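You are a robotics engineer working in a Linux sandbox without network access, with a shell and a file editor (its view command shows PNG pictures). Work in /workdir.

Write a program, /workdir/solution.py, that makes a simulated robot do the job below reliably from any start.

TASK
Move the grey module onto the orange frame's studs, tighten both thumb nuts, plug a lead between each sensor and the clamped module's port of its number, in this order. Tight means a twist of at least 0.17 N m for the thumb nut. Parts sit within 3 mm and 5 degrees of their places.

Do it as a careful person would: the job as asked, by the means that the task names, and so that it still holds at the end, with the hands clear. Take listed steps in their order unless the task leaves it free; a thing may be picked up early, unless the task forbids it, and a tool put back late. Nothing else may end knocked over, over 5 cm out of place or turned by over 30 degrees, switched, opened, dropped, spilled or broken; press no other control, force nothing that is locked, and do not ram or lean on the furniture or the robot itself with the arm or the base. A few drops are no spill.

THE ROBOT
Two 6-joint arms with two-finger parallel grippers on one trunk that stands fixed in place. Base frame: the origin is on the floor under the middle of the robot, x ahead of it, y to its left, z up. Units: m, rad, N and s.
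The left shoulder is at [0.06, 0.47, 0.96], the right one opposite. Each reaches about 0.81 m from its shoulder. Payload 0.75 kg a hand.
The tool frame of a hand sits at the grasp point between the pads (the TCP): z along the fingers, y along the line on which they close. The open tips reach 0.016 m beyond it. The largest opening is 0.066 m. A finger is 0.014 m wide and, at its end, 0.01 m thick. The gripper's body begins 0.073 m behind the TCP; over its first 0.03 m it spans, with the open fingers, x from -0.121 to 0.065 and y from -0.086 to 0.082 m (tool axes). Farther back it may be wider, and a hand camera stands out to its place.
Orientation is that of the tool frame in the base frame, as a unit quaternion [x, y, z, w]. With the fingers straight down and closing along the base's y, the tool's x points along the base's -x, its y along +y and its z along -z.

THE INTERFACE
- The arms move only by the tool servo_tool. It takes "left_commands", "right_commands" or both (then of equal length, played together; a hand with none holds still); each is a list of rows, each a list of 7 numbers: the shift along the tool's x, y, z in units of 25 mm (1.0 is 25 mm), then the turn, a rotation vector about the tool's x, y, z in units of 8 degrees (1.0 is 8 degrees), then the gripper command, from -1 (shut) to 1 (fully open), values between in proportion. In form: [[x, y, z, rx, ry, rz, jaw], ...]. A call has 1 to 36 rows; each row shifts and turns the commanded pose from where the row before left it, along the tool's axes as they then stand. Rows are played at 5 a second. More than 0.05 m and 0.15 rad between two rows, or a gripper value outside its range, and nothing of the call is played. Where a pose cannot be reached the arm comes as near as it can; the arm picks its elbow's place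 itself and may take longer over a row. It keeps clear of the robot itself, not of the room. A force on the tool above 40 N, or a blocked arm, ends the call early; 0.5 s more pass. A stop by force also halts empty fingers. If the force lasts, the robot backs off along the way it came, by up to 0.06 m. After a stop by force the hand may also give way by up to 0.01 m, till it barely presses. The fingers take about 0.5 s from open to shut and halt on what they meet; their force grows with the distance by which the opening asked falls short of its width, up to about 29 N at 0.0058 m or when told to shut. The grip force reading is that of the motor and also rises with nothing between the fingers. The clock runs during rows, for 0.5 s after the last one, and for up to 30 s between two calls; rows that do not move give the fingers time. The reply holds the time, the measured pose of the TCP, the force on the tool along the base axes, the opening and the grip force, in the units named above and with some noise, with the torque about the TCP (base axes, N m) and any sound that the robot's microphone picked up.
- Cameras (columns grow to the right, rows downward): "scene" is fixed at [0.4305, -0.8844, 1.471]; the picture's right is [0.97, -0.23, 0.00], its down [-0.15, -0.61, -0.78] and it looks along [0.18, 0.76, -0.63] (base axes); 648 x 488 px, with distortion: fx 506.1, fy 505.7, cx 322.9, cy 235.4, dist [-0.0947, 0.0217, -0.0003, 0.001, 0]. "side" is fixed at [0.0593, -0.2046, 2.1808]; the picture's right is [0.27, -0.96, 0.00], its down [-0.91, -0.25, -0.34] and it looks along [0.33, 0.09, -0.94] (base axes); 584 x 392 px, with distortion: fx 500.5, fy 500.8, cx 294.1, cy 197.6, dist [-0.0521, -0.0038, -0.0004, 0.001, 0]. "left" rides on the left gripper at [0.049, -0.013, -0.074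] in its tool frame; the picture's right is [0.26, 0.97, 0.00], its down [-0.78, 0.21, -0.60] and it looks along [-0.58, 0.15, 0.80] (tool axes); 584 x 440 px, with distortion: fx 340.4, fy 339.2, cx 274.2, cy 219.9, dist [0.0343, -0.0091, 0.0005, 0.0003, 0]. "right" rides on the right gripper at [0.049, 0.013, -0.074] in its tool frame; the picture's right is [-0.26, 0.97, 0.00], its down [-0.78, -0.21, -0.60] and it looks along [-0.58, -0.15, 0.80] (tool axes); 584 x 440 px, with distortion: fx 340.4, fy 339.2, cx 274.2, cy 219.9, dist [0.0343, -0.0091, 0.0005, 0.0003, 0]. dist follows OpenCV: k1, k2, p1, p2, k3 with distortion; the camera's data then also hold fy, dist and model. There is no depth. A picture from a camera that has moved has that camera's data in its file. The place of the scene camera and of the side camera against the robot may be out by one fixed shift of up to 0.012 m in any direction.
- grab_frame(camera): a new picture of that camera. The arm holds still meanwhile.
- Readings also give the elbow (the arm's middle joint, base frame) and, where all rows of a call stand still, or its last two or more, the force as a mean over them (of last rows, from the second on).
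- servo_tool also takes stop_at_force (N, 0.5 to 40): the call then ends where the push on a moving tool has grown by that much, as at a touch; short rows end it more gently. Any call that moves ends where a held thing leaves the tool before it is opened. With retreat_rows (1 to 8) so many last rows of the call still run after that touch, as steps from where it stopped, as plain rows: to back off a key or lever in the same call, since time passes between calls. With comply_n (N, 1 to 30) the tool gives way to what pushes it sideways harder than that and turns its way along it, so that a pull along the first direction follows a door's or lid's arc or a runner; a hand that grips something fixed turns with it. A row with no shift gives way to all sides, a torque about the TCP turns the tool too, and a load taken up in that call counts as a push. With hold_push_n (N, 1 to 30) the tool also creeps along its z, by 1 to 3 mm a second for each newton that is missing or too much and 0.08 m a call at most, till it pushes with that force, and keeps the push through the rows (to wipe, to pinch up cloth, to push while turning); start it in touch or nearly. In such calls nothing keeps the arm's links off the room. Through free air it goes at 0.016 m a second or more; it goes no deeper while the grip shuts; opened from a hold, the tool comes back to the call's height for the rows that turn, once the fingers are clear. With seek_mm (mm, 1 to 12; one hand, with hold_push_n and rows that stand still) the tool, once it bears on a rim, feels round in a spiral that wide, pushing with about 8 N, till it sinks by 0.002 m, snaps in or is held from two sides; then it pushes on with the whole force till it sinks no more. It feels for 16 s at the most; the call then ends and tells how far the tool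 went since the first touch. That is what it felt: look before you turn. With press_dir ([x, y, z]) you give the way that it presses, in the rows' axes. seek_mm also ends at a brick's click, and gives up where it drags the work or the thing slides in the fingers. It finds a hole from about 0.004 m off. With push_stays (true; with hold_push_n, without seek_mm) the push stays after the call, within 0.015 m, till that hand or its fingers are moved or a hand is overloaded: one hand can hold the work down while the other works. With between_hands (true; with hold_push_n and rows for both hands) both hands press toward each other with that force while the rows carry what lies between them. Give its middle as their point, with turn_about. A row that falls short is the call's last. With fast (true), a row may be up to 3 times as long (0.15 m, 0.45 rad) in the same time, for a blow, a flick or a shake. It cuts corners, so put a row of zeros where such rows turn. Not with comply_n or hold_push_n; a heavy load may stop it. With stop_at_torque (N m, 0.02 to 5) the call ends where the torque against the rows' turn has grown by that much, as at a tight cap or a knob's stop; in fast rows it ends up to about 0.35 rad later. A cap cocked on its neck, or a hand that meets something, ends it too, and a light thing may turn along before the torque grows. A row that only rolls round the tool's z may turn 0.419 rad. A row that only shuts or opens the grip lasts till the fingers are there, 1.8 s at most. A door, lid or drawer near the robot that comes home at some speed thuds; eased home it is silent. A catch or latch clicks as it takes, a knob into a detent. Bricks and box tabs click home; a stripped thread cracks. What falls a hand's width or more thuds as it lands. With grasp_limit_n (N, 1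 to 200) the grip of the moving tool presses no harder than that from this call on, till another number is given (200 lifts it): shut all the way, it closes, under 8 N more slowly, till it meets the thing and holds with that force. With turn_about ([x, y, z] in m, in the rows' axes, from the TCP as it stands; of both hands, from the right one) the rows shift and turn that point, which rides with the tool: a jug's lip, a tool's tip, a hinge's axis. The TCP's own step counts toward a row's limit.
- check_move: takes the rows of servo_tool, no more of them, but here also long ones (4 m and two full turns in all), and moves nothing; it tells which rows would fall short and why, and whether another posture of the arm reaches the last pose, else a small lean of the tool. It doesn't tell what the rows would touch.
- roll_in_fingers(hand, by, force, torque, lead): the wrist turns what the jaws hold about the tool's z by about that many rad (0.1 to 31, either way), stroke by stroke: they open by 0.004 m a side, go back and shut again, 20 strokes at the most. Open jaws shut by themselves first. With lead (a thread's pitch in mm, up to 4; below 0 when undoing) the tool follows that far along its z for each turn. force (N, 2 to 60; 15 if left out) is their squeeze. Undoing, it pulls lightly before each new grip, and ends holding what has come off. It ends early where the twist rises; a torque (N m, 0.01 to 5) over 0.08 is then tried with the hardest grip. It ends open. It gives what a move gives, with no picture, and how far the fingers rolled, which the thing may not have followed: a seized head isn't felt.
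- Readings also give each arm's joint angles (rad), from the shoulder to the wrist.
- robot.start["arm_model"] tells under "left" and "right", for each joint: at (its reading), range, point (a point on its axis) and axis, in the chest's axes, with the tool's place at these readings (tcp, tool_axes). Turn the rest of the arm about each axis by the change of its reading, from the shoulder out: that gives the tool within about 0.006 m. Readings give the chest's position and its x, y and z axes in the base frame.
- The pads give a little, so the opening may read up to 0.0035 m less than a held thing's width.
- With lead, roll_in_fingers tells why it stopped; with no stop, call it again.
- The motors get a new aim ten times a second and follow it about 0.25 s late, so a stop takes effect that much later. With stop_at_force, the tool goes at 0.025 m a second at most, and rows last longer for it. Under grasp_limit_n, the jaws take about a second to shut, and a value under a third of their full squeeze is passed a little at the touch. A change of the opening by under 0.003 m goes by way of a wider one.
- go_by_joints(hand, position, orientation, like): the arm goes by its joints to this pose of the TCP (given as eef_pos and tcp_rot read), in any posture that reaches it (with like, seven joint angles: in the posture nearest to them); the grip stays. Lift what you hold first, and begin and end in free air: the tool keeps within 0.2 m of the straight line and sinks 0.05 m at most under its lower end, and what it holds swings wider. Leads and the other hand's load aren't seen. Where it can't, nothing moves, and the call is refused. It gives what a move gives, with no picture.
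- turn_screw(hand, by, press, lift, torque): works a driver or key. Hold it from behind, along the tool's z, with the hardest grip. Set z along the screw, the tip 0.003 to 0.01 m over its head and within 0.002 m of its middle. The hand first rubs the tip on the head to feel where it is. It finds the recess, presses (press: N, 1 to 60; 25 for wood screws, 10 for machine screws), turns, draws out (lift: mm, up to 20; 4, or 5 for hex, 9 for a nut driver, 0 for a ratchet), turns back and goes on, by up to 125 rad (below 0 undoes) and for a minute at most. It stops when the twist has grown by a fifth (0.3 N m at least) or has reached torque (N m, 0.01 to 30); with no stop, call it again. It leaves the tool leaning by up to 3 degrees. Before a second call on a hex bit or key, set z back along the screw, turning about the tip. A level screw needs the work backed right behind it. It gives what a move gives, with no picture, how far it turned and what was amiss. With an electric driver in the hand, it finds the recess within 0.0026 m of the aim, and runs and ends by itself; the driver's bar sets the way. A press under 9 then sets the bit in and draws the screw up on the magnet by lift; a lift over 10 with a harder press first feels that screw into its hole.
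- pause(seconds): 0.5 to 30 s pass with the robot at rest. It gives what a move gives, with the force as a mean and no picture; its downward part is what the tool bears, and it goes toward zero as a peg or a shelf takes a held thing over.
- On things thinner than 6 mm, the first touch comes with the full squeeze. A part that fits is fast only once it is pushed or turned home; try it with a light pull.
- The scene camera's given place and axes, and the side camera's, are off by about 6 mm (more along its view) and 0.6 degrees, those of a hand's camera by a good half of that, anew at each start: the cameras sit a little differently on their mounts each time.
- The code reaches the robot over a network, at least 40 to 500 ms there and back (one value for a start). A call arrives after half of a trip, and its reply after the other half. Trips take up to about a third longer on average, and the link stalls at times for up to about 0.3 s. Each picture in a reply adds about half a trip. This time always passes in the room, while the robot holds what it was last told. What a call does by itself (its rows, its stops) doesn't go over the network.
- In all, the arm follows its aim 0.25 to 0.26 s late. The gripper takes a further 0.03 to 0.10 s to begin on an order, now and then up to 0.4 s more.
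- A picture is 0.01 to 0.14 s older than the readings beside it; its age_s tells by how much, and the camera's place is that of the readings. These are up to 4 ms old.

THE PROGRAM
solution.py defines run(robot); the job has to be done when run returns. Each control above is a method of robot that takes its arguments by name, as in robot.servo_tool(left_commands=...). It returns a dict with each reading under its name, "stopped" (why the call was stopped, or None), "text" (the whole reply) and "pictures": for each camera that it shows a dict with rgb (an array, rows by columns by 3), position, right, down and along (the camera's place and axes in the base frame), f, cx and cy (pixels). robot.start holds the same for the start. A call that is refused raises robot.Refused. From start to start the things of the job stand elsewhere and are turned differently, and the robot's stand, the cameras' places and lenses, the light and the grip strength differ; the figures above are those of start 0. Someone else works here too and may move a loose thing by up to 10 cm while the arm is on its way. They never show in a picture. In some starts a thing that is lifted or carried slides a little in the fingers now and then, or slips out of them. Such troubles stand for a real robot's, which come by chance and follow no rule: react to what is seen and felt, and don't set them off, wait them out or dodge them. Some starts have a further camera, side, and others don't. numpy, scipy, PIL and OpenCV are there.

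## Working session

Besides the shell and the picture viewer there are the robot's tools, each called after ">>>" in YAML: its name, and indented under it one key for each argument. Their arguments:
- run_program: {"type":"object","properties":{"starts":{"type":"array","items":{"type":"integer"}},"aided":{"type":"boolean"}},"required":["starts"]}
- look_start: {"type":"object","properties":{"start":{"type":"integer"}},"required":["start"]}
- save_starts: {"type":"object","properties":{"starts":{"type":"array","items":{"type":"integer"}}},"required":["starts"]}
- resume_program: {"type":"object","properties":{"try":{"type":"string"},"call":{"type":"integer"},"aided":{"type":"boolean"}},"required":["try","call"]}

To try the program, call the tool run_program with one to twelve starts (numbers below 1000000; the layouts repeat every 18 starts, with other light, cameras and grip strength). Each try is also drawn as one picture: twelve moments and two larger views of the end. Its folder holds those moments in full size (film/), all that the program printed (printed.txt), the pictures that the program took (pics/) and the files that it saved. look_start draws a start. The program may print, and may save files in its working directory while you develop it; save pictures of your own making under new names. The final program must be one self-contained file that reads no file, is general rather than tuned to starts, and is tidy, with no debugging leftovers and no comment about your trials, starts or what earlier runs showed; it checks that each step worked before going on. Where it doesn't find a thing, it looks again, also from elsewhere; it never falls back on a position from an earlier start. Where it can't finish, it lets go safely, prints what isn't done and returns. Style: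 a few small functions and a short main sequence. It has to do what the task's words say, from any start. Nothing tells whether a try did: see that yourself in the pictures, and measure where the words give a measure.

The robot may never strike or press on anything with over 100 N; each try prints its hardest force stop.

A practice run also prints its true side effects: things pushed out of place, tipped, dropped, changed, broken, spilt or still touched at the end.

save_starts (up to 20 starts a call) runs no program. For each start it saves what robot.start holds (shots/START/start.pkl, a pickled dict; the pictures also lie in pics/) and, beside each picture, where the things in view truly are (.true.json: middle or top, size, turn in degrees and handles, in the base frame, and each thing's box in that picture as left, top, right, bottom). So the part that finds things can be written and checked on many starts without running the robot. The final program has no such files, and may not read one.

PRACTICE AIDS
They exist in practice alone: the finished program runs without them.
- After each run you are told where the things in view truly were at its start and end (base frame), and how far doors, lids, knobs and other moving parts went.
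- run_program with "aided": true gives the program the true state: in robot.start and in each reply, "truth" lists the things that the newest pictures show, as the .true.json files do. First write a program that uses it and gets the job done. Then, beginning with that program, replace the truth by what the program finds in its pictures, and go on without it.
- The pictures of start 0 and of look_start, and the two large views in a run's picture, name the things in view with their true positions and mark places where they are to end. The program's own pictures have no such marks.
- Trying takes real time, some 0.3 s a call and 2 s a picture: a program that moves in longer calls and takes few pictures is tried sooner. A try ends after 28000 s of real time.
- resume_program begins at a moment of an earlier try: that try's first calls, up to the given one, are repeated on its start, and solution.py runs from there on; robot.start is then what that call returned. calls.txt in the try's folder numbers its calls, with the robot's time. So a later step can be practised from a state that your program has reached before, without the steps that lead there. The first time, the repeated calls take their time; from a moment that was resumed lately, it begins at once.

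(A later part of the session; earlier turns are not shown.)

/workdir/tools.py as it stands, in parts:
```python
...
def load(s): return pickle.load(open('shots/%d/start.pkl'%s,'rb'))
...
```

```bash
cd /workdir && ls -la && cat kin.py dev.py tools.py
```

```text
total 84
drwxr-xr-x  8 agent agent 4096 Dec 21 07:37 .
drwxr-xr-x 22 root  root  4096 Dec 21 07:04 ..
drwxr-xr-x  2 agent agent 4096 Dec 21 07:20 __pycache__
-rw-r--r--  1 agent agent 1181 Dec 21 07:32 ba.py
-rw-r--r--  1 agent agent 1908 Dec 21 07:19 dev.py
-rw-r--r--  1 agent agent 2891 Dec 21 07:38 geo_fing.py
-rw-r--r--  1 agent agent 3015 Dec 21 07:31 geo_frame.py
-rw-r--r--  1 agent agent 1797 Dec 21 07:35 geo_mod.py
-rw-r--r--  1 agent agent 2314 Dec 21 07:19 kin.py
drwxr-xr-x  2 agent agent 4096 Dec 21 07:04 pics
drwxr-xr-x 12 agent agent 4096 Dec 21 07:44 runs
drwxr-xr-x 20 agent agent 4096 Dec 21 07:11 shots
-rw-r--r--  1 agent agent 2117 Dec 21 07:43 solution.py
drwxr-xr-x  3 agent agent 4096 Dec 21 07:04 start0
-rw-r--r--  1 agent agent  885 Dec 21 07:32 t1.py
-rw-r--r--  1 agent agent  493 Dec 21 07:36 t2.py
-rw-r--r--  1 agent agent 1848 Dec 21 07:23 tools.py
drwxr-xr-x  2 agent agent 4096 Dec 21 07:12 v
-rw-r--r--  1 agent agent 5984 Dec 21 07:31 vis.py
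import numpy as np
from scipy.spatial.transform import Rotation as Rot
def rot(v): return Rot.from_rotvec(v).as_matrix()
def rotvec(R): return Rot.from_matrix(R).as_rotvec()
def rx(a): c,s=np.cos(a),np.sin(a); return np.array([[1,0,0],[0,c,-s],[0,s,c]])
def ry(a): c,s=np.cos(a),np.sin(a); return np.array([[c,0,s],[0,1,0],[-s,0,c]])
def rz(a): c,s=np.cos(a),np.sin(a); return np.array([[c,-s,0],[s,c,0],[0,0,1]])
def pose(R=np.eye(3),p=(0,0,0)):
    T=np.eye(4); T[:3,:3]=R; T[:3,3]=p; return T
inv=np.linalg.inv
def unit(v): v=np.asarray(v,float); return v/np.linalg.norm(v)
def wrap(a): return (a+np.pi)%(2*np.pi)-np.pi
UP,FORE,HAND,BEND=np.hypot(.3,.06),.3,.1997,np.arctan2(.06,.3)
SH={'left':np.array([.06,.47,.96]),'right':np.array([.06,-.47,.96])}
SG={'left':np.array([-1,1,1,-1,1,-1.]),'right':np.ones(6)}
LO=np.array([-3.05,-1.81,.035,-3.05,-1.83,-3.05]); HI=np.array([3.05,1.22,3.1,3.05,2.19,3.05])
def fk(h,q):
    R=rz(q[0]); e=SH[h]+R@ry(q[1]+BEND)[:,2]*UP
    R=R@ry(q[1]+q[2]); w=e+R[:,2]*FORE
    R=R@rz(q[3])@ry(q[4])@rz(q[5])
    return pose(R,w+R[:,2]*HAND)
def ik(h,T,near=None):
    w=T[:3,3]-T[:3,2]*HAND-SH[h]; d=np.linalg.norm(w)
    c=(d*d-UP*UP-FORE*FORE)/(2*UP*FORE)
    if abs(c)>1: return None
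    b=np.arccos(c); q0=np.arctan2(w[1],w[0])
    a=np.arctan2(np.hypot(w[0],w[1]),w[2])-np.arctan2(FORE*np.sin(b),UP+FORE*np.cos(b))
    M=(rz(q0)@ry(a+b)).T@T[:3,:3]
    q4=np.arccos(np.clip(M[2,2],-1,1)); q3=np.arctan2(M[1,2],M[0,2]); q5=np.arctan2(M[2,1],-M[2,0])
    A=np.array([q0,a-BEND,b+BEND,q3,q4,q5]); B=A.copy(); B[3:]=wrap(q3+np.pi),-q4,wrap(q5+np.pi)
    near=np.zeros(6) if near is None else near
    return min((A,B),key=lambda q:abs(q[3]-near[3]))
def joints(h,r): return np.delete(r[h+'_joint angles'],2)*SG[h]
def tcp(h,r): return pose(Rot.from_quat(r[h+'_tcp_rot']).as_matrix(),r[h+'_eef_pos'])
def tool(az,tilt,roll=0.):
    """fingers lean by tilt from straight down toward azimuth az"""
    return rz(az)@ry(np.pi-tilt)@rz(roll)
def row(A,B,jaw):
    D=inv(A)@B
    return [*(D[:3,3]/.025),*(rotvec(D[:3,:3])/np.radians(8)),jaw]
def line(A,B,step=.035,turn=.11):
    v=rotvec(A[:3,:3].T@B[:3,:3]); d=B[:3,3]-A[:3,3]
    n=max(1,int(np.ceil(max(np.linalg.norm(d)/step,np.linalg.norm(v)/turn))))
    return [pose(A[:3,:3]@rot(v*k/n),A[:3,3]+d*k/n) for k in range(1,n+1)]
import numpy as np, pickle
from kin import *
LOG=[]
class Arm:
    def __init__(s,robot,h):
        s.r,s.h=robot,h; s.last=robot.start; s.jaw=1.
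        s.cmd=tcp(h,robot.start); s.cmd[2,3]+=.006
        s.cmd[:3,:3]=s.cmd[:3,:3]
    def play(s,Ts,**kw):
        for i in range(0,len(Ts),36):
            rows=[]
            for T in Ts[i:i+36]: rows.append([float(x) for x in row(s.cmd,T,s.jaw)]); s.cmd=T
            s.last=s.r.servo_tool(**{s.h+'_commands':rows},**kw)
            LOG.append(dict(kind='move',h=s.h,cmd=s.cmd.copy(),jaw=s.jaw,r={k:v for k,v in s.last.items() if k not in('pictures','truth')}))
            if s.last['stopped']:
                print('stopped',s.last['stopped']); s.cmd=tcp(s.h,s.last); s.cmd[2,3]+=.006; break
        return s.last
    def go(s,T,**kw): return s.play(line(s.cmd,T)+[T],**kw)
    def goj(s,T):
        q0=ik(s.h,s.cmd,joints(s.h,s.last)); q1=ik(s.h,T,q0)
        assert q1 is not None and (q1>LO).all() and (q1<HI).all(),q1
        n=1
        while True:
            Ts=[fk(s.h,q0+(q1-q0)*k/n) for k in range(n+1)]
            if all(len(line(a,b,.04,.13))==1 for a,b in zip(Ts,Ts[1:])): break
            n+=1
        return s.play(Ts[1:]+[T])
    def grip(s,jaw,**kw): s.jaw=jaw; return s.play([s.cmd],**kw)
    def shot(s,cam=None,tag=''):
        cam=cam or s.h; r=s.r.grab_frame(camera=cam)
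        LOG.append(dict(kind='pic',h=s.h,cam=cam,tag=tag,cmd=s.cmd.copy(),jaw=s.jaw,pic=r['pictures'][cam],truth=r.get('truth'),r={k:v for k,v in s.last.items() if k not in('pictures','truth')}))
        return r
def save(): pickle.dump(LOG,open('log.pkl','wb'))
def view(h,target,dist,az,tilt,roll=0.):
    """pose whose camera looks at target from dist"""
    R=tool(az,tilt,roll); sg=1 if h=='right' else -1
    c=np.array([.049,.013*sg,-.074]); a=unit([-.72,-.05*sg,.95]) 
    a=unit([-.42,-.11*sg,.9])
    return pose(R,np.asarray(target)-R@(c+a*dist))
import cv2, numpy as np, json, pickle
def up(path, box=None, s=3, out='v/a.png'):
    im=cv2.imread(path)
    if box: im=im[box[1]:box[3],box[0]:box[2]]
    cv2.imwrite(out,cv2.resize(im,None,fx=s,fy=s,interpolation=cv2.INTER_CUBIC))
def sheet(paths,cols,out,s=1):
    ims=[cv2.imread(p) if isinstance(p,str) else p for p in paths]
    h=max(i.shape[0] for i in ims); w=max(i.shape[1] for i in ims)
    rows=(len(ims)+cols-1)//cols
    S=np.zeros((rows*h,cols*w,3),np.uint8)
    for k,i in enumerate(ims):
        S[k//cols*h:k//cols*h+i.shape[0],k%cols*w:k%cols*w+i.shape[1]]=i
    if s!=1: S=cv2.resize(S,None,fx=s,fy=s,interpolation=cv2.INTER_AREA if s<1 else cv2.INTER_CUBIC)
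    cv2.imwrite(out,S)
def load(s): return pickle.load(open('shots/%d/start.pkl'%s,'rb'))
def KD(p): return np.array([[p['f'],0,p['cx']],[0,p['fy'],p['cy']],[0,0,1.]]),np.array(p['dist'],float)
def Rc(p): return np.array([p['right'],p['down'],p['along']]).T
def proj(p,X):
    K,D=KD(p); Xc=(np.asarray(X,float).reshape(-1,3)-p['position'])@Rc(p)
    return cv2.projectPoints(Xc,np.zeros(3),np.zeros(3),K,D)[0].reshape(-1,2)
def topview(p,z,x0=0.15,x1=0.85,y0=-0.55,y1=0.55,res=0.001):
    xs=np.arange(x1,x0,-res); ys=np.arange(y1,y0,-res)
    X,Y=np.meshgrid(xs,ys,indexing='ij')
    uv=proj(p,np.stack([X,Y,np.full_like(X,z)],-1)).reshape(X.shape+(2,)).astype(np.float32)
    return cv2.remap(p['rgb'],uv[...,0],uv[...,1],cv2.INTER_LINEAR)
def truth(s):
    import glob
    T={}
    for f in glob.glob('shots/%d/pics/*.true.json'%s):
        for t in json.load(open(f))['things']: T[(t['name'],tuple(t['centre']))]=t
    return list(T.values())
def pics(run): return [e for e in pickle.load(open('runs/%s/log.pkl'%run,'rb')) if e['kind']=='pic']
def lab(im,t):
    im=np.ascontiguousarray(im[...,::-1]); cv2.putText(im,str(t),(5,22),0,0.7,(0,255,255),2); return im
```

```bash
cd /workdir && cat vis.py geo_frame.py geo_mod.py geo_fing.py && cat solution.py && ls runs runs/006_start0 | head -50
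```

```text
import cv2, numpy as np
from kin import *
X,Y,Z=np.eye(3)
LIGHT,WARM,ANY=0,1,2
def apply(T,P): return np.asarray(P)@T[:3,:3].T+T[:3,3]
class View:
    def __init__(s,p):
        s.p=p; s.rgb=p['rgb']; s.h,s.w=s.rgb.shape[:2]
        s.T=pose(Rot.from_matrix(np.array([p['right'],p['down'],p['along']]).T).as_matrix(),p['position'])
        s.f=np.array([p['f'],p.get('fy',p['f'])]); s.c=np.array([p['cx'],p['cy']]); s.k=np.array(p.get('dist',np.zeros(5)),float)
        im=s.rgb.astype(np.float32); g=im.mean(2); ref=max(np.percentile(g,90),40)
        s.ch=np.dstack([g/ref,(im[...,0]-im[...,2])/ref*.7])
        s.free=np.ones((s.h,s.w),np.uint8)
    def pix(s,P):
        z=np.maximum(P[...,2:],1e-3); m=np.clip(P[...,:2]/z,-2,2); x,y=m[...,0],m[...,1]; r=np.minimum(x*x+y*y,1.5)
        k1,k2,p1,p2=s.k[:4]; d=1+k1*r+k2*r*r
        return np.stack([x*d+2*p1*x*y+p2*(r+2*x*x),y*d+p1*(r+2*y*y)+2*p2*x*y],-1)*s.f+s.c
    def rays(s,uv):
        K=np.array([[s.f[0],0,s.c[0]],[0,s.f[1],s.c[1]],[0,0,1]])
        m=cv2.undistortPoints(np.asarray(uv,float).reshape(-1,1,2),K,s.k).reshape(-1,2)
        return np.c_[m,np.ones(len(m))]
def pack(P,t,out,ch,sign):
    """rows: point, tangent, outward, channel, sign of (inside - outside)"""
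    n=len(P); return np.c_[P,np.broadcast_to(t,(n,3)),np.broadcast_to(out,(n,3)),np.full(n,ch),np.full(n,sign)]
def seg(a,b,out,ch,sign,step=.005):
    a,b=np.asarray(a,float),np.asarray(b,float); n=max(2,int(np.linalg.norm(b-a)/step+.5)) if step<1 else int(step)
    return pack(a+np.outer((np.arange(n)+.5)/n*.9+.05,b-a),unit(b-a),out,ch,sign)
def circle(c,r,ch,sign,n=20):
    a=np.arange(n)*2*np.pi/n; o=np.c_[np.cos(a),np.sin(a),0*a]
    return pack(np.asarray(c)+r*o,np.cross(Z,o),o,ch,sign)
def rect(c,hx,hy,ch,sign,nx=4,ny=4):
    c=np.asarray(c,float)
    return np.vstack([seg(c+s*hx*X-hy*Y,c+s*hx*X+hy*Y,s*X,ch,sign,ny) for s in(1,-1)]+[seg(c+s*hy*Y-hx*X,c+s*hy*Y+hx*X,s*Y,ch,sign,nx) for s in(1,-1)])
def outline(lo,hi,eye,ch,sign,n=(5,5,5),bevel=0.,foot=True):
    lo,hi=np.array(lo,float),np.array(hi,float); E=[np.zeros((0,11))]
    for a in range(3):
        b,c=(a+1)%3,(a+2)%3
        for sb in(-1,1):
            for sc in(-1,1):
                p=lo.copy(); p[b]=(hi if sb>0 else lo)[b]; p[c]=(hi if sc>0 else lo)[c]
                d=eye-p; fb,fc=d[b]*sb,d[c]*sc
                if fb*fc>=0 or (not foot and a!=2 and p[2]==lo[2]): continue
                o=np.zeros(3); o[b],o[c]=sb*abs(fc),sc*abs(fb); o=unit(o)
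                p[b]-=sb*bevel; p[c]-=sc*bevel; p+=o*bevel
                q=p.copy(); q[a]=hi[a]; E.append(seg(p,q,o,ch,sign,n[a]))
    return np.vstack(E)
def flanks(c,r0,r1,z0,z1,eye,ch,sign,n=4):
    c=np.array([c[0],c[1],0]); d=eye-c; a=np.arctan2(d[1],d[0]); b=np.arccos(min(1,r0/max(np.hypot(d[0],d[1]),1e-6)))
    return np.vstack([seg(c+o*r0+z0*Z,c+o*r1+z1*Z,o,ch,sign,n) for o in (rz(a+b)[:,0],rz(a-b)[:,0])])
def rim(c,r,eye,ch,sign,near,n=16):
    E=circle(c,r,ch,sign,n); d=np.einsum('ij,ij->i',E[:,6:9],eye-E[:,:3])
    return E[(d>0)==near]
def hidden(P,eye,boxes,gap=.0015):
    h=np.zeros(len(P),bool); d=eye-P; L=np.linalg.norm(d,axis=1); d=d/L[:,None]; d[np.abs(d)<1e-9]=1e-9
    for lo,hi in boxes:
        a,b=(np.array(lo)+gap-P)/d,(np.array(hi)-gap-P)/d
        t0,t1=np.minimum(a,b).max(1),np.maximum(a,b).min(1)
        h|=(t0<t1)&(t1>0)&(t0<L)
    return h
def search(v,C,E,reach):
    """C: model->camera. returns indices, points in camera, pixel, normal, offset, strength"""
    P=apply(C,E[:,:3]); u=v.pix(P)
    t=v.pix(P+E[:,3:6]@C[:3,:3].T*1e-3)-u; t/=np.linalg.norm(t,axis=1,keepdims=True)+1e-9
    n=np.c_[-t[:,1],t[:,0]]; n*=np.sign(((v.pix(P+E[:,6:9]@C[:3,:3].T*1e-3)-u)*n).sum(1)+1e-12)[:,None]
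    ok=(P[:,2]>.02)&(u>3).all(1)&(u<[v.w-4,v.h-4]).all(1)
    ok[ok]=v.free[u[ok,1].astype(int),u[ok,0].astype(int)]>0
    i=np.flatnonzero(ok); P,u,t,n=P[i],u[i],t[i],n[i]
    if not len(i): return i,P,u,n,np.zeros(0),np.zeros(0)
    R=int(np.ceil(reach))+2; d=np.arange(-R,R+1.)
    S=0
    for s in(-1.2,0,1.2):
        g=(u[:,None]+d[None,:,None]*n[:,None]+s*t[:,None]).astype(np.float32)
        S=S+cv2.remap(v.ch,g[...,0],g[...,1],cv2.INTER_LINEAR,borderMode=cv2.BORDER_REPLICATE)/3
    F=cv2.remap(v.free,g[...,0],g[...,1],cv2.INTER_NEAREST)[:,1:-1]>0
    G=S[:,:-2]-S[:,2:]; ch=E[i,9].astype(int); sg=E[i,10][:,None]
    g1=np.take_along_axis(G,np.minimum(ch,1)[:,None,None],2)[...,0]
    g=np.where(ch[:,None]==ANY,np.linalg.norm(G,axis=2),np.where(sg==0,np.abs(g1),g1*sg))*F
    peak=(g[:,1:-1]>=g[:,:-2])&(g[:,1:-1]>g[:,2:])
    sc=np.sqrt(np.maximum(g[:,1:-1],0))*peak*np.exp(-.5*(d[2:-2]/(.8*reach))**2)
    k=sc.argmax(1)+1; r=np.arange(len(i)); a,b,c=g[r,k-1],g[r,k],g[r,k+1]
    off=d[k+1]+np.clip(.5*(a-c)/np.minimum(a-2*b+c,-1e-6),-.6,.6)
    return i,P,u,n,off,np.where(sc.max(1)>0,np.clip((b-.025)/.08,0,1),0)
def jac(v,C,P,n):
    """d(offset)/d(shift, turn of the model about its origin, in camera axes)"""
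    g=np.c_[n*v.f,-(n*v.f*P[:,:2]).sum(1)/P[:,2]]/P[:,2:]
    return np.c_[g,np.cross(P-C[:3,3],g)]
def nudge(C,x): return pose(rot(x[3:])@C[:3,:3],C[:3,3]+x[:3])
def gap(A,B): return np.r_[A[:3,3]-B[:3,3],rotvec(A[:3,:3]@B[:3,:3].T)]
def fit(v,model,C0,cov,reaches=(12,8,5,3,2,2),C=None):
    W0=inv(cov); C=C0 if C is None else C
    for reach in reaches:
        E=model(inv(C)[:3,3]); i,P,u,n,off,w=search(v,C,E,reach)
        J=jac(v,C,P,n); x=np.zeros(6); s=max(reach/3,.6)
        for _ in range(4):
            e=off-J@x; ww=w/(1+(e/s)**2)**2/(s*s*4)
            H=(J.T*ww)@J; x=np.linalg.solve(H+W0,(J.T*ww)@off-W0@gap(C,C0))
        C=nudge(C,x)
    good=(np.abs(e)<1.)*w
    return C,H,good.sum(),len(i)
def draw(v,C,E,im=None,s=2):
    im=cv2.resize(v.rgb[...,::-1],None,fx=s,fy=s,interpolation=cv2.INTER_CUBIC) if im is None else im
    i,P,u,n,off,w=search(v,C,E,2)
    for p,o,ww in zip(u,off,w):
        cv2.circle(im,tuple(np.int32(((p+.5)*s-.5)*8)),10,(0,255,0) if abs(o)<1 and ww>.3 else (255,0,255),-1,cv2.LINE_AA,3)
    return im
from tools import *; from vis import *
G=dict(hx=.1,hy=.15,th=.01,sx=-.053,sp=.075,shx=.016,shy=.014,sh=.034,rx=-.053,ro=.0085,ri=.0045,lx=-.086,lhx=.012,lhy=.013,bx=.079,bhx=.005,bhy=.06,bh=.012,tx=.054,ty=.105,tr=.003,tz=.015)
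def frame(eye,g=G,only=False):
    o=type('g',(),g); ys=o.sp*np.array([1.5,.5,-.5,-1.5])
    boxes=[((o.sx-o.shx,y-o.shy,0),(o.sx+o.shx,y+o.shy,o.sh)) for y in ys]+[((o.bx-o.bhx,-o.bhy,0),(o.bx+o.bhx,o.bhy,o.bh))]
    E=[outline((-o.hx,-o.hy,-o.th),(o.hx,o.hy,0),eye,WARM,1,(25,36,2),.0015)]
    for b,y in zip(boxes,ys):
        E+=[outline(*b,eye,LIGHT,-1,(4,4,4),.001),rect((o.lx,y,0),o.lhx,o.lhy,WARM,-1)]
        if not only: E+=[circle((o.rx,y,o.sh),o.ro,LIGHT,1,16)]
    E+=[outline(*boxes[4],eye,WARM,-1,(2,14,2))]
    if not only:
      for y in(o.ty,-o.ty):
        E+=[flanks((o.tx,y),o.tr,o.tr,0,o.tz,eye,WARM,-1),rim((o.tx,y,o.tz),o.tr*.85,eye,WARM,-1,False,8)]
    E=np.vstack(E)
    return E,boxes
def fmodel(eye,g=G,only=False):
    E,b=frame(eye,g,only); return E[~hidden(E[:,:3],eye,b)]
def orange(v):
    im=v.rgb.astype(np.float32); return ((im[...,0]>1.45*im[...,2]+12)&(im[...,0]>1.15*im[...,1])&(im[...,0]>90)).astype(np.float32)
def finger_mask(P,cam):
    a=np.array([e['pic']['rgb'].max(2) for e in P if e['cam']==cam and e['jaw']==1])
    m=(np.percentile(a,80,axis=0)<80).astype(np.uint8); m[:100]=0
    m=cv2.morphologyEx(m,cv2.MORPH_OPEN,np.ones((5,5)))
    return 1-cv2.dilate(m,np.ones((9,9)))
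def coarse(v,C,g=G):
    best=None; O=orange(v)*2-1; O[v.free==0]=0; O=cv2.resize(O,None,fx=.25,fy=.25,interpolation=cv2.INTER_AREA)
    for roll in np.radians([-6,-3,0,3,6]):
      for zoom in(.94,1,1.06):
        D=pose(rz(roll))@C; D[2,3]+=(zoom-1)*np.linalg.norm(C[:3,3]); k=20
        M=np.zeros((O.shape[0]+2*k,O.shape[1]+2*k),np.float32)
        def fill(lo,hi,val):
            c=np.array([[x,y,z] for x in(lo[0],hi[0]) for y in(lo[1],hi[1]) for z in(lo[2],hi[2])])
            cv2.fillConvexPoly(M,cv2.convexHull(np.int32((v.pix(apply(D,c))/4+k)*16)),val,8,4)
        fill((-.1,-.15,-.01),(.1,.15,0),1)
        for b in frame(np.array([0,0,1.]),g)[1]: fill(*b,0)
        S=cv2.matchTemplate(M,O,cv2.TM_CCORR); _,s,_,(a,b)=cv2.minMaxLoc(S)
        if best is None or s>best[0]: best=(s,pose(rot([(b-k)*4/v.f[1],-(a-k)*4/v.f[0],0]))@D)
    return best[1]
FR={4:(.436,.003),5:(.408,-.058),11:(.45,.052)}
COV=np.diag([.03]*3+[.1]*3)**2
def views():
    V=[]
    for s in FR:
        P=pics('004_start%d'%s); masks={c:finger_mask(P,c) for c in('left','right')}
        for i in (0,1,2,3,4,5,20,21,22,23,24,25):
            v=View(P[i]['pic']); v.free=masks[P[i]['cam']]; v.e=P[i]; v.id=(s,i)
            v.C=coarse(v,inv(v.T)@pose(p=(*FR[s],.786))); V.append(v)
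    return V
if __name__=='__main__':
    V=views(); ims=[]
    for v in V:
        v.C,H,n,N=fit(v,lambda e:fmodel(e,G,True),v.C,COV,(20,14,10,7,5,4))
        if v.id in[(5,1),(5,21),(11,24),(4,5),(4,0),(11,23)]: ims.append(draw(v,v.C,fmodel(inv(v.C)[:3,3]),s=1.1))
    sheet(ims,3,'v/b.png')
from geo_frame import *; from ba import *
M=dict(fx=.028,fy=.122,ft=.003,bx0=-.028,bx1=.028,by=.068,h=.046,px=.010,pp=.032,ro=.0085,ri=.0042,l0=-.025,l1=-.006,ly=.064,hx=.010,hy=.108,hr=.0034,pz=.046)
def module(eye,g=M):
    o=type('g',(),g); body=((o.bx0,-o.by,o.ft),(o.bx1,o.by,o.h)); fl=((-o.fx,-o.fy,0),(o.fx,o.fy,o.ft))
    E=[outline(*body,eye,ANY,0,(5,16,5),.003,False)]
    F=rect((0,0,o.ft),o.fx,o.fy,LIGHT,1,8,40); E.append(F[np.abs(F[:,1])>.075])
    E.append(rect(((o.l0+o.l1)/2,0,o.h),(o.l1-o.l0)/2,o.ly,LIGHT,1,3,16))
    for k in(1.5,.5,-.5,-1.5): E+=[circle((o.px,k*o.pp,o.pz),o.ro,ANY,0,16),circle((o.px,k*o.pp,o.pz),o.ri,LIGHT,-1,10)]
    for k in(1,-1): E+=[circle((o.hx,k*o.hy,o.ft),o.hr,LIGHT,-1,10)]
    E=np.vstack(E); return E,~hidden(E[:,:3],eye,[body])
def mmodel(e,g=M): E,m=module(e,g); return E[m]
def mviews():
    V=[]
    for s in FR:
        P=pics('004_start%d'%s); mask=finger_mask(P,'left'); t=[t for t in truth(s) if 'module' in t['name']][0]
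        W=pose(rz(np.radians(t['yaw']+90)),(*t['centre'][:2],.74))
        for i in (6,7,8,9,10):
            v=View(P[i]['pic']); v.free=mask; v.e=P[i]; v.id=(s,i); v.W=W
            C=inv(v.T)@W; best=None
            for a in(-.06,-.03,0,.03,.06):
              for b in(-.06,-.03,0,.03,.06):
                D=pose(rot([a,b,0]))@C; D,H,n,N=fit(v,mmodel,D,np.diag([.02]*3+[.04]*3)**2,(10,7,5,3))
                if best is None or n>best[0]: best=(n,D)
            v.C=best[1]; V.append(v)
    return V
if __name__=='__main__':
    V=mviews(); free=[k for k in M if k not in('fy','ft')]
    M=refine(V,module,M,free,(5,5,4,4,3,3),COV); M=refine(V,module,M,free,(3,2,2,2),COV)
    sheet([draw(v,v.C,mmodel(inv(v.C)[:3,3],M),s=1.6)[:500] for v in V if v.id in[(5,6),(5,10),(11,8),(4,9),(4,7),(11,10)]],2,'v/b.png')
from tools import *; from vis import *
from scipy.optimize import least_squares
FG=dict(a=.005,zt=.016,b=.02,t0=.002,ox=.02,oy=.018,x0=0.,y0=0.,yb=.002,xs=0.,bs=0.,os=0.,k=1.)
def fingers(w,g=FG,side=1):
    o=type('g',(),g); E=[]
    for s in(1,-1):
        y=s*(w/2*o.k+o.y0); o.x0=g['x0']+s*o.xs
        E+=[seg((o.x0-o.a,y,o.zt),(o.x0+o.a,y,o.zt),Z,LIGHT,-1,5),seg((o.x0-o.a,y,o.zt),(o.x0-o.b+s*o.bs,y+s*o.yb,-.04),-X,LIGHT,-1,20),
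            seg((o.x0+o.a,y+s*o.t0,o.zt),(o.x0+o.ox+s*o.os,y+s*o.oy,-.03),X+s*Y+Z,LIGHT,-1,24)[:16]]
    return np.vstack(E)
NOM={h:pose(Rot.from_matrix(np.array([[-.2555*s,.9668,0],[-.776,-.205*s,-.5965],[-.5767,-.1524*s,.8026]]).T).as_matrix(),(.0485,.013*s,-.074)) for h,s in(('right',1),('left',-1))}
if __name__=='__main__':
    S=[]
    for s in range(18):
        d=load(s)
        for h in NOM:
            V=[(View(d['pictures'][h]),d[h+'_gripper_width'])]
            if s in(4,5,11):
                V=[(View(e['pic']),e['r'][h+'_gripper_width']) for e in pics('004_start%d'%s) if e['cam']==h and e['tag']=='jaw' and e['jaw']>=0]
            S.append(dict(s=s,h=h,V=V,C=inv(NOM[h])))
    cov=np.diag([.003]*3+[.006]*3)**2; keys=['a','zt','b','ox','oy','x0','yb','xs','bs','os','y0','t0']; G=dict(FG)
    for it,reach in enumerate((25,20,14,10,10,8,8,6,6,4,3,2,2,2)):
        obs=[]
        for c in S:
            for v,w in c['V']:
                i,P,u,n,off,ww=search(v,c['C'],fingers(w,G),reach); obs.append((c,v,w,i,u+n*off[:,None],n,ww/(1+(off/max(1,reach/2))**2)))
        def res(x):
            g=dict(G); g.update(zip(keys,x[:len(keys)])); R=[]
            for k,c in enumerate(S): c['x']=x[len(keys)+6*k:][:6]; c['D']=inv(NOM[c['h']]@pose(rot(c['x'][3:]),c['x'][:3])); R.append(c['x']/np.sqrt(np.diag(cov)))
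            for c,v,w,i,u,n,ww in obs: R.append(((v.pix(apply(c['D'],fingers(w,g)[i,:3]))-u)*n).sum(1)*np.sqrt(ww))
            return np.concatenate(R)
        if it==0: x=np.r_[[G[k] for k in keys],np.zeros(6*len(S))]
        r0=res(x); J=np.zeros((len(r0),len(x)))
        own=np.concatenate([np.repeat(np.arange(len(S)),6)]+[np.full(len(o[3]),[id(c) for c in S].index(id(o[0]))) for o in obs])
        for k in range(len(keys)): d=np.zeros(len(x)); d[k]=1e-6; J[:,k]=(res(x+d)-r0)/1e-6
        for k in range(6):
            d=np.zeros(len(x)); d[len(keys)+k::6]=1e-6; J[np.arange(len(r0)),len(keys)+6*own+k]=(res(x+d)-r0)/1e-6
        x=x-np.linalg.solve(J.T@J+np.eye(len(x))*1e3,J.T@r0); r=res(x); G.update(zip(keys,x[:len(keys)]))
        for c in S: c['C']=c['D']
    print(np.median(np.abs(r)),{k:round(float(G[k])*1000,2) for k in G})
    A=np.array([c['x'] for c in S]); np.set_printoptions(precision=1,suppress=True,linewidth=150); print(A[:,:3].T*1000, A[:,:3].std(0)*1000,np.degrees(A[:,3:].std(0)))
    sheet([draw(v,c['C'],fingers(w,G),s=1) for c in S for v,w in c['V'][-1:] if c['s'] in(1,4,7)],3,'v/b.png')
import sys; sys.path.insert(0,'/workdir')
from dev import *
D=np.radians
FR={0:(.549,-.039),4:(.436,.003),11:(.45,.052),17:(.499,-.105)}
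PTS=np.array([[0,.04,.017],[0,-.04,.017],[.065,0,-.073],[-.121,.03,-.08],[-.121,-.03,-.08],[.04,.086,-.073],[.04,-.086,-.073],[-.04,.086,-.073],[-.04,-.086,-.073],[0,0,-.24]])
def run(robot):
    A={h:Arm(robot,h) for h in SH}; rng=np.random.default_rng(1)
    m=[t for t in robot.start['truth'] if 'module' in t['name']][0]['centre'][0]
    F=np.array([*FR[{.513:0,.314:4,.364:11,.444:17}[m]],.78])
    for h in SH: LOG.append(dict(kind='pic',h=h,cam=h,tag='start',jaw=1,pic=robot.start['pictures'][h],r={k:v for k,v in robot.start.items() if k not in('pictures','truth')}))
    def clear(T):
        P=PTS@T[:3,:3].T+T[:3,3]
        return P[:,2].min()>.84 and (P[:,0]<F[0]+.13+.4*(P[:,2]-.78)).all()
    try:
        park={'left':pose(tool(0,0),[.3,.42,1.0]),'right':pose(tool(0,0),[.3,-.42,1.0])}
        for h in SH: A[h].goj(park[h])
        for h,a in A.items():
            n=0
            while n<30:
                tg=F+rng.uniform([-.08,-.1,0],[.06,.1,0]); d=tg-SH[h]
                T=view(h,tg,rng.uniform(.16,.32),np.arctan2(d[1],d[0])+rng.uniform(-.8,.8),rng.uniform(-.1,1.3),rng.uniform(-3,3))
                q0=ik(h,a.cmd,joints(h,a.last)); q=ik(h,T,q0)
                if q is None or q[4]<.25 or (q<LO+.1).any() or (q>HI-.1).any() or not all(clear(fk(h,q0+(q-q0)*t)) for t in np.linspace(.1,1,15)): continue
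                a.goj(T); a.shot(tag='cal'); n+=1
                if n%5==0:
                    dq=rng.choice([-1,1],6)*.04; dq[1]=abs(dq[1])*-1
                    for s in(1,-1):
                        a.play([fk(h,q+s*dq*k) for k in(.5,1,1,.5,0,0)]); a.shot(tag='back')
            a.goj(park[h])
        A['left'].goj(pose(tool(-1.3,D(50),np.pi-.2),[.38,.12,1.02]))
        A['right'].goj(pose(tool(0,0,0),[.42,-.1,.87])); A['left'].shot(tag='hand')
        A['right'].goj(pose(tool(0,0,1.57),[.42,-.1,.87])); A['left'].shot(tag='hand')
        A['right'].goj(pose(tool(0,0,-1.57),[.42,-.1,.87])); A['left'].shot(tag='hand')
    finally: save()
runs:
002_start13
003_start0
004_start11
004_start4
004_start5
005_start0
005_start17
006_start0
006_start11
006_start4

runs/006_start0:
calls.txt
film
film.png
log.pkl
pics
printed.txt
solution.py
```

View /workdir/start0/pics/000_scene.png

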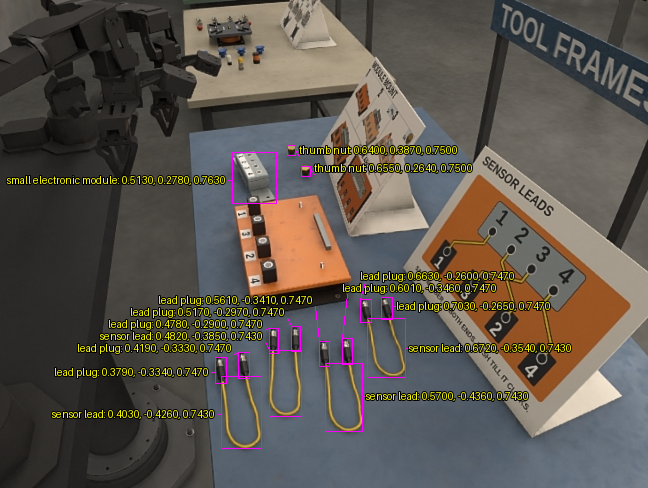

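```bash
cd /workdir && cat ba.py t1.py && cat runs/006_start0/printed.txt | head -30 && head -30 runs/006_start0/calls.txt && cat > t3.py <<'E'
from tools import *; from kin import *
np.set_printoptions(precision=3,suppress=True,linewidth=170)
L=pickle.load(open('runs/006_start0/log.pkl','rb'))
for i,e in enumerate(L):
    if e['kind']=='move' and e['r']['stopped']:
        print(i,e['r']['text'][:1500]); print(e['cmd']); 
E
python3 t3.py
```

```text
from vis import *
def refine(V,build,G,free,reaches,cov):
    """build(eye,g)->(E,visible)"""
    G=dict(G)
    for reach in reaches:
        A=np.eye(len(free))*1e3; b=np.zeros(len(free)); st=[]
        for v in V:
            v.C,H,n,N=fit(v,lambda e:(lambda E,m:E[m])(*build(e,G)),v.C,cov,(reach,max(2,reach*.7)))
            eye=inv(v.C)[:3,3]; E,m=build(eye,G); i,P,u,nn,off,w=search(v,v.C,E[m],reach); idx=np.flatnonzero(m)[i]
            if len(i)<30: continue
            Jp=jac(v,v.C,P,nn); Jg=[]
            for k in free:
                g=dict(G); g[k]+=1e-5; E2,_=build(eye,g)
                Jg.append(((v.pix(apply(v.C,E2[idx,:3]))-u)*nn).sum(1)/1e-5 if len(E2)==len(E) else 0*off)
            Jg=np.array(Jg).T; s=max(reach/2.5,.6); ww=w/(1+(off/s)**2)**2
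            Hpp=(Jp.T*ww)@Jp+inv(cov); Hgp=(Jg.T*ww)@Jp
            A+=(Jg.T*ww)@Jg-Hgp@np.linalg.solve(Hpp,Hgp.T); b+=(Jg.T*ww)@off-Hgp@np.linalg.solve(Hpp,(Jp.T*ww)@off)
            st.append((n/N,np.median(np.abs(off[w>.3]))))
        d=np.linalg.solve(A,b)
        for k,x in zip(free,d): G[k]+=x
    print('inlier, median',np.round(np.mean(st,0),3),{k:round(float(G[k])*1000,2) for k in G})
    return G
from geo_frame import *; from ba import *
V=views(); G.update(sx=-.055,shx=.015,sh=.032,rx=-.055,lhy=.015,lhx=.0125,lx=-.085,tz=.013)
for v in V: v.C,H,n,N=fit(v,lambda e:fmodel(e,G,True),v.C,COV,(20,14,10,7,5,4))
def build(e,g):
    E,b=frame(e,g); return E,~hidden(E[:,:3],e,b)
free=[k for k in G if k not in('hy','ri')]
G=refine(V,build,G,free,(7,7,6,6,5,5,4,4),COV)
G=refine(V,build,G,free,(3,3,3,2,2,2,2,2),COV)
ims=[draw(v,v.C,fmodel(inv(v.C)[:3,3],G),s=1.1) for v in V if v.id in[(5,1),(5,21),(11,24),(4,5),(4,0),(11,23)]]
sheet(ims,3,'v/b.png')
np.set_printoptions(precision=1,suppress=True)
for v in V:
    v.C,H,n,N=fit(v,lambda e:fmodel(e,G),v.C,COV,(3,2,2))
    h=v.e['h']; T=tcp(h,v.e['r']); Ctrue=pose(p=(*FR[v.id[0]],.786))@inv(v.C); Tt=Ctrue@inv(v.T)@T
    g=gap(Tt,T); print(v.id,h,int(n),N,'tcp err',g[:3]*1000,np.degrees(g[3:]),'sd',np.sqrt(np.diag(inv(H)))[3:]*57)
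stopped stopped in row 32 (right hand): the force on the tool passed its limit at 40 N (the readings are from after the stop); the commanded pose is now the measured one
stopped stopped in row 2 (right hand): the force on the tool passed its limit at 40 N (the readings are from after the stop); the commanded pose is now the measured one
Traceback (most recent call last):
  File "solution.py", line 28, in run
    a.play([fk(h,q+s*dq*k) for k in(.5,1,1,.5,0,0)]); a.shot(tag='back')
    ~~~~~~^^^^^^^^^^^^^^^^^^^^^^^^^^^^^^^^^^^^^^^^^^
  File "/workdir/dev.py", line 13, in play
    s.last=s.r.servo_tool(**{s.h+'_commands':rows},**kw)
           ~~~~~~~~~~~~~~^^^^^^^^^^^^^^^^^^^^^^^^^^^^^^^
Refused: row 1 steps farther than a row can; nothing moved
1 3.0 s servo_tool
2 5.6 s servo_tool
3 11.6 s servo_tool
4 12.1 s grab_frame
5 14.3 s servo_tool
6 14.8 s grab_frame
7 21.6 s servo_tool
8 22.1 s grab_frame
9 25.5 s servo_tool
10 25.9 s grab_frame
11 31.4 s servo_tool
12 31.9 s grab_frame
13 34.3 s servo_tool
14 34.8 s grab_frame
15 37.1 s servo_tool
16 37.6 s grab_frame
17 42.0 s servo_tool
18 42.4 s grab_frame
19 44.6 s servo_tool
20 45.1 s grab_frame
21 48.0 s servo_tool
22 48.4 s grab_frame
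23 50.5 s servo_tool
24 50.9 s grab_frame
25 58.9 s servo_tool
26 59.4 s grab_frame
27 61.8 s servo_tool
28 62.2 s grab_frame
29 64.7 s servo_tool
30 65.1 s grab_frame
127 time: 273.0
left_eef_pos: [0.2977, 0.4197, 0.9895]
left_tcp_rot: [0.001, 1.0, -0.01, -0.003]
left_force: [-0.3, -0.5, -0.6]
left_wrist_torque: [0.0, 0.0, -0.01]
left_gripper_width: 0.0663
left_gripper_force: 0.1
left_joint angles: [0.192, -0.353, 0.0, 2.169, 0.021, 1.328, 0.183]
left_elbow: [0.0112, 0.4777, 1.2636]
right_eef_pos: [0.5772, -0.0894, 0.9003]
right_tcp_rot: [0.9, -0.414, 0.057, -0.121]
right_force: [-4.0, -3.1, -0.8]
right_wrist_torque: [0.02, 0.09, 0.07]
right_gripper_width: 0.0662
right_gripper_force: 0.0
right_joint angles: [0.628, 1.073, 0.0, 0.356, 0.019, 1.443, -1.651]
right_elbow: [0.2933, -0.298, 1.0511]
right joints allow a turn about the tool's z of: [4.712, -1.396]
chest position: [0.0, -0.0001, 0.96]
chest axes: [[1.0, 0.0, 0.0], [0.0, 1.0, 0.0], [0.0, 0.0, 1.0]]
stops so far: 1, the hardest at 40 N
stopped in row 32 (right hand): the force on the tool passed its limit at 40 N (the readings are from after the stop); the commanded pose is now the measured one
[[ 0.655 -0.736  0.168  0.576]
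 [-0.755 -0.64   0.14  -0.094]
 [ 0.004 -0.219 -0.976  0.869]
 [ 0.     0.     0.     1.   ]]
129 time: 275.0
left_eef_pos: [0.2976, 0.4198, 0.9895]
left_tcp_rot: [0.001, 1.0, -0.01, -0.003]
left_force: [0.5, -0.5, 0.0]
left_wrist_torque: [-0.03, 0.0, 0.01]
left_gripper_width: 0.0663
left_gripper_force: 0.0
left_joint angles: [0.192, -0.353, 0.0, 2.169, 0.021, 1.328, 0.183]
left_elbow: [0.0112, 0.4777, 1.2636]
right_eef_pos: [0.5755, -0.0895, 0.8932]
right_tcp_rot: [0.895, -0.428, 0.051, -0.117]
right_force: [12.3, 8.4, -1.4]
right_wrist_torque: [0.03, -0.04, -0.04]
right_gripper_width: 0.0662
right_gripper_force: 0.1
right_joint angles: [0.63, 1.082, 0.0, 0.361, 0.021, 1.443, -1.621]
right_elbow: [0.2926, -0.2965, 1.0479]
right joints allow a turn about the tool's z of: [4.538, -1.396]
chest position: [0.0, -0.0001, 0.96]
chest axes: [[1.0, 0.0, 0.0], [0.0, 1.0, 0.0], [0.0, 0.0, 1.0]]
stops so far: 2, the hardest at 40 N
stopped in row 2 (right hand): the force on the tool passed its limit at 40 N (the readings are from after the stop); the commanded pose is now the measured one
[[-0.908  0.276  0.315  0.469]
 [ 0.372  0.878  0.303 -0.012]
 [-0.193  0.392 -0.899  0.946]
 [ 0.     0.     0.     1.   ]]
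```

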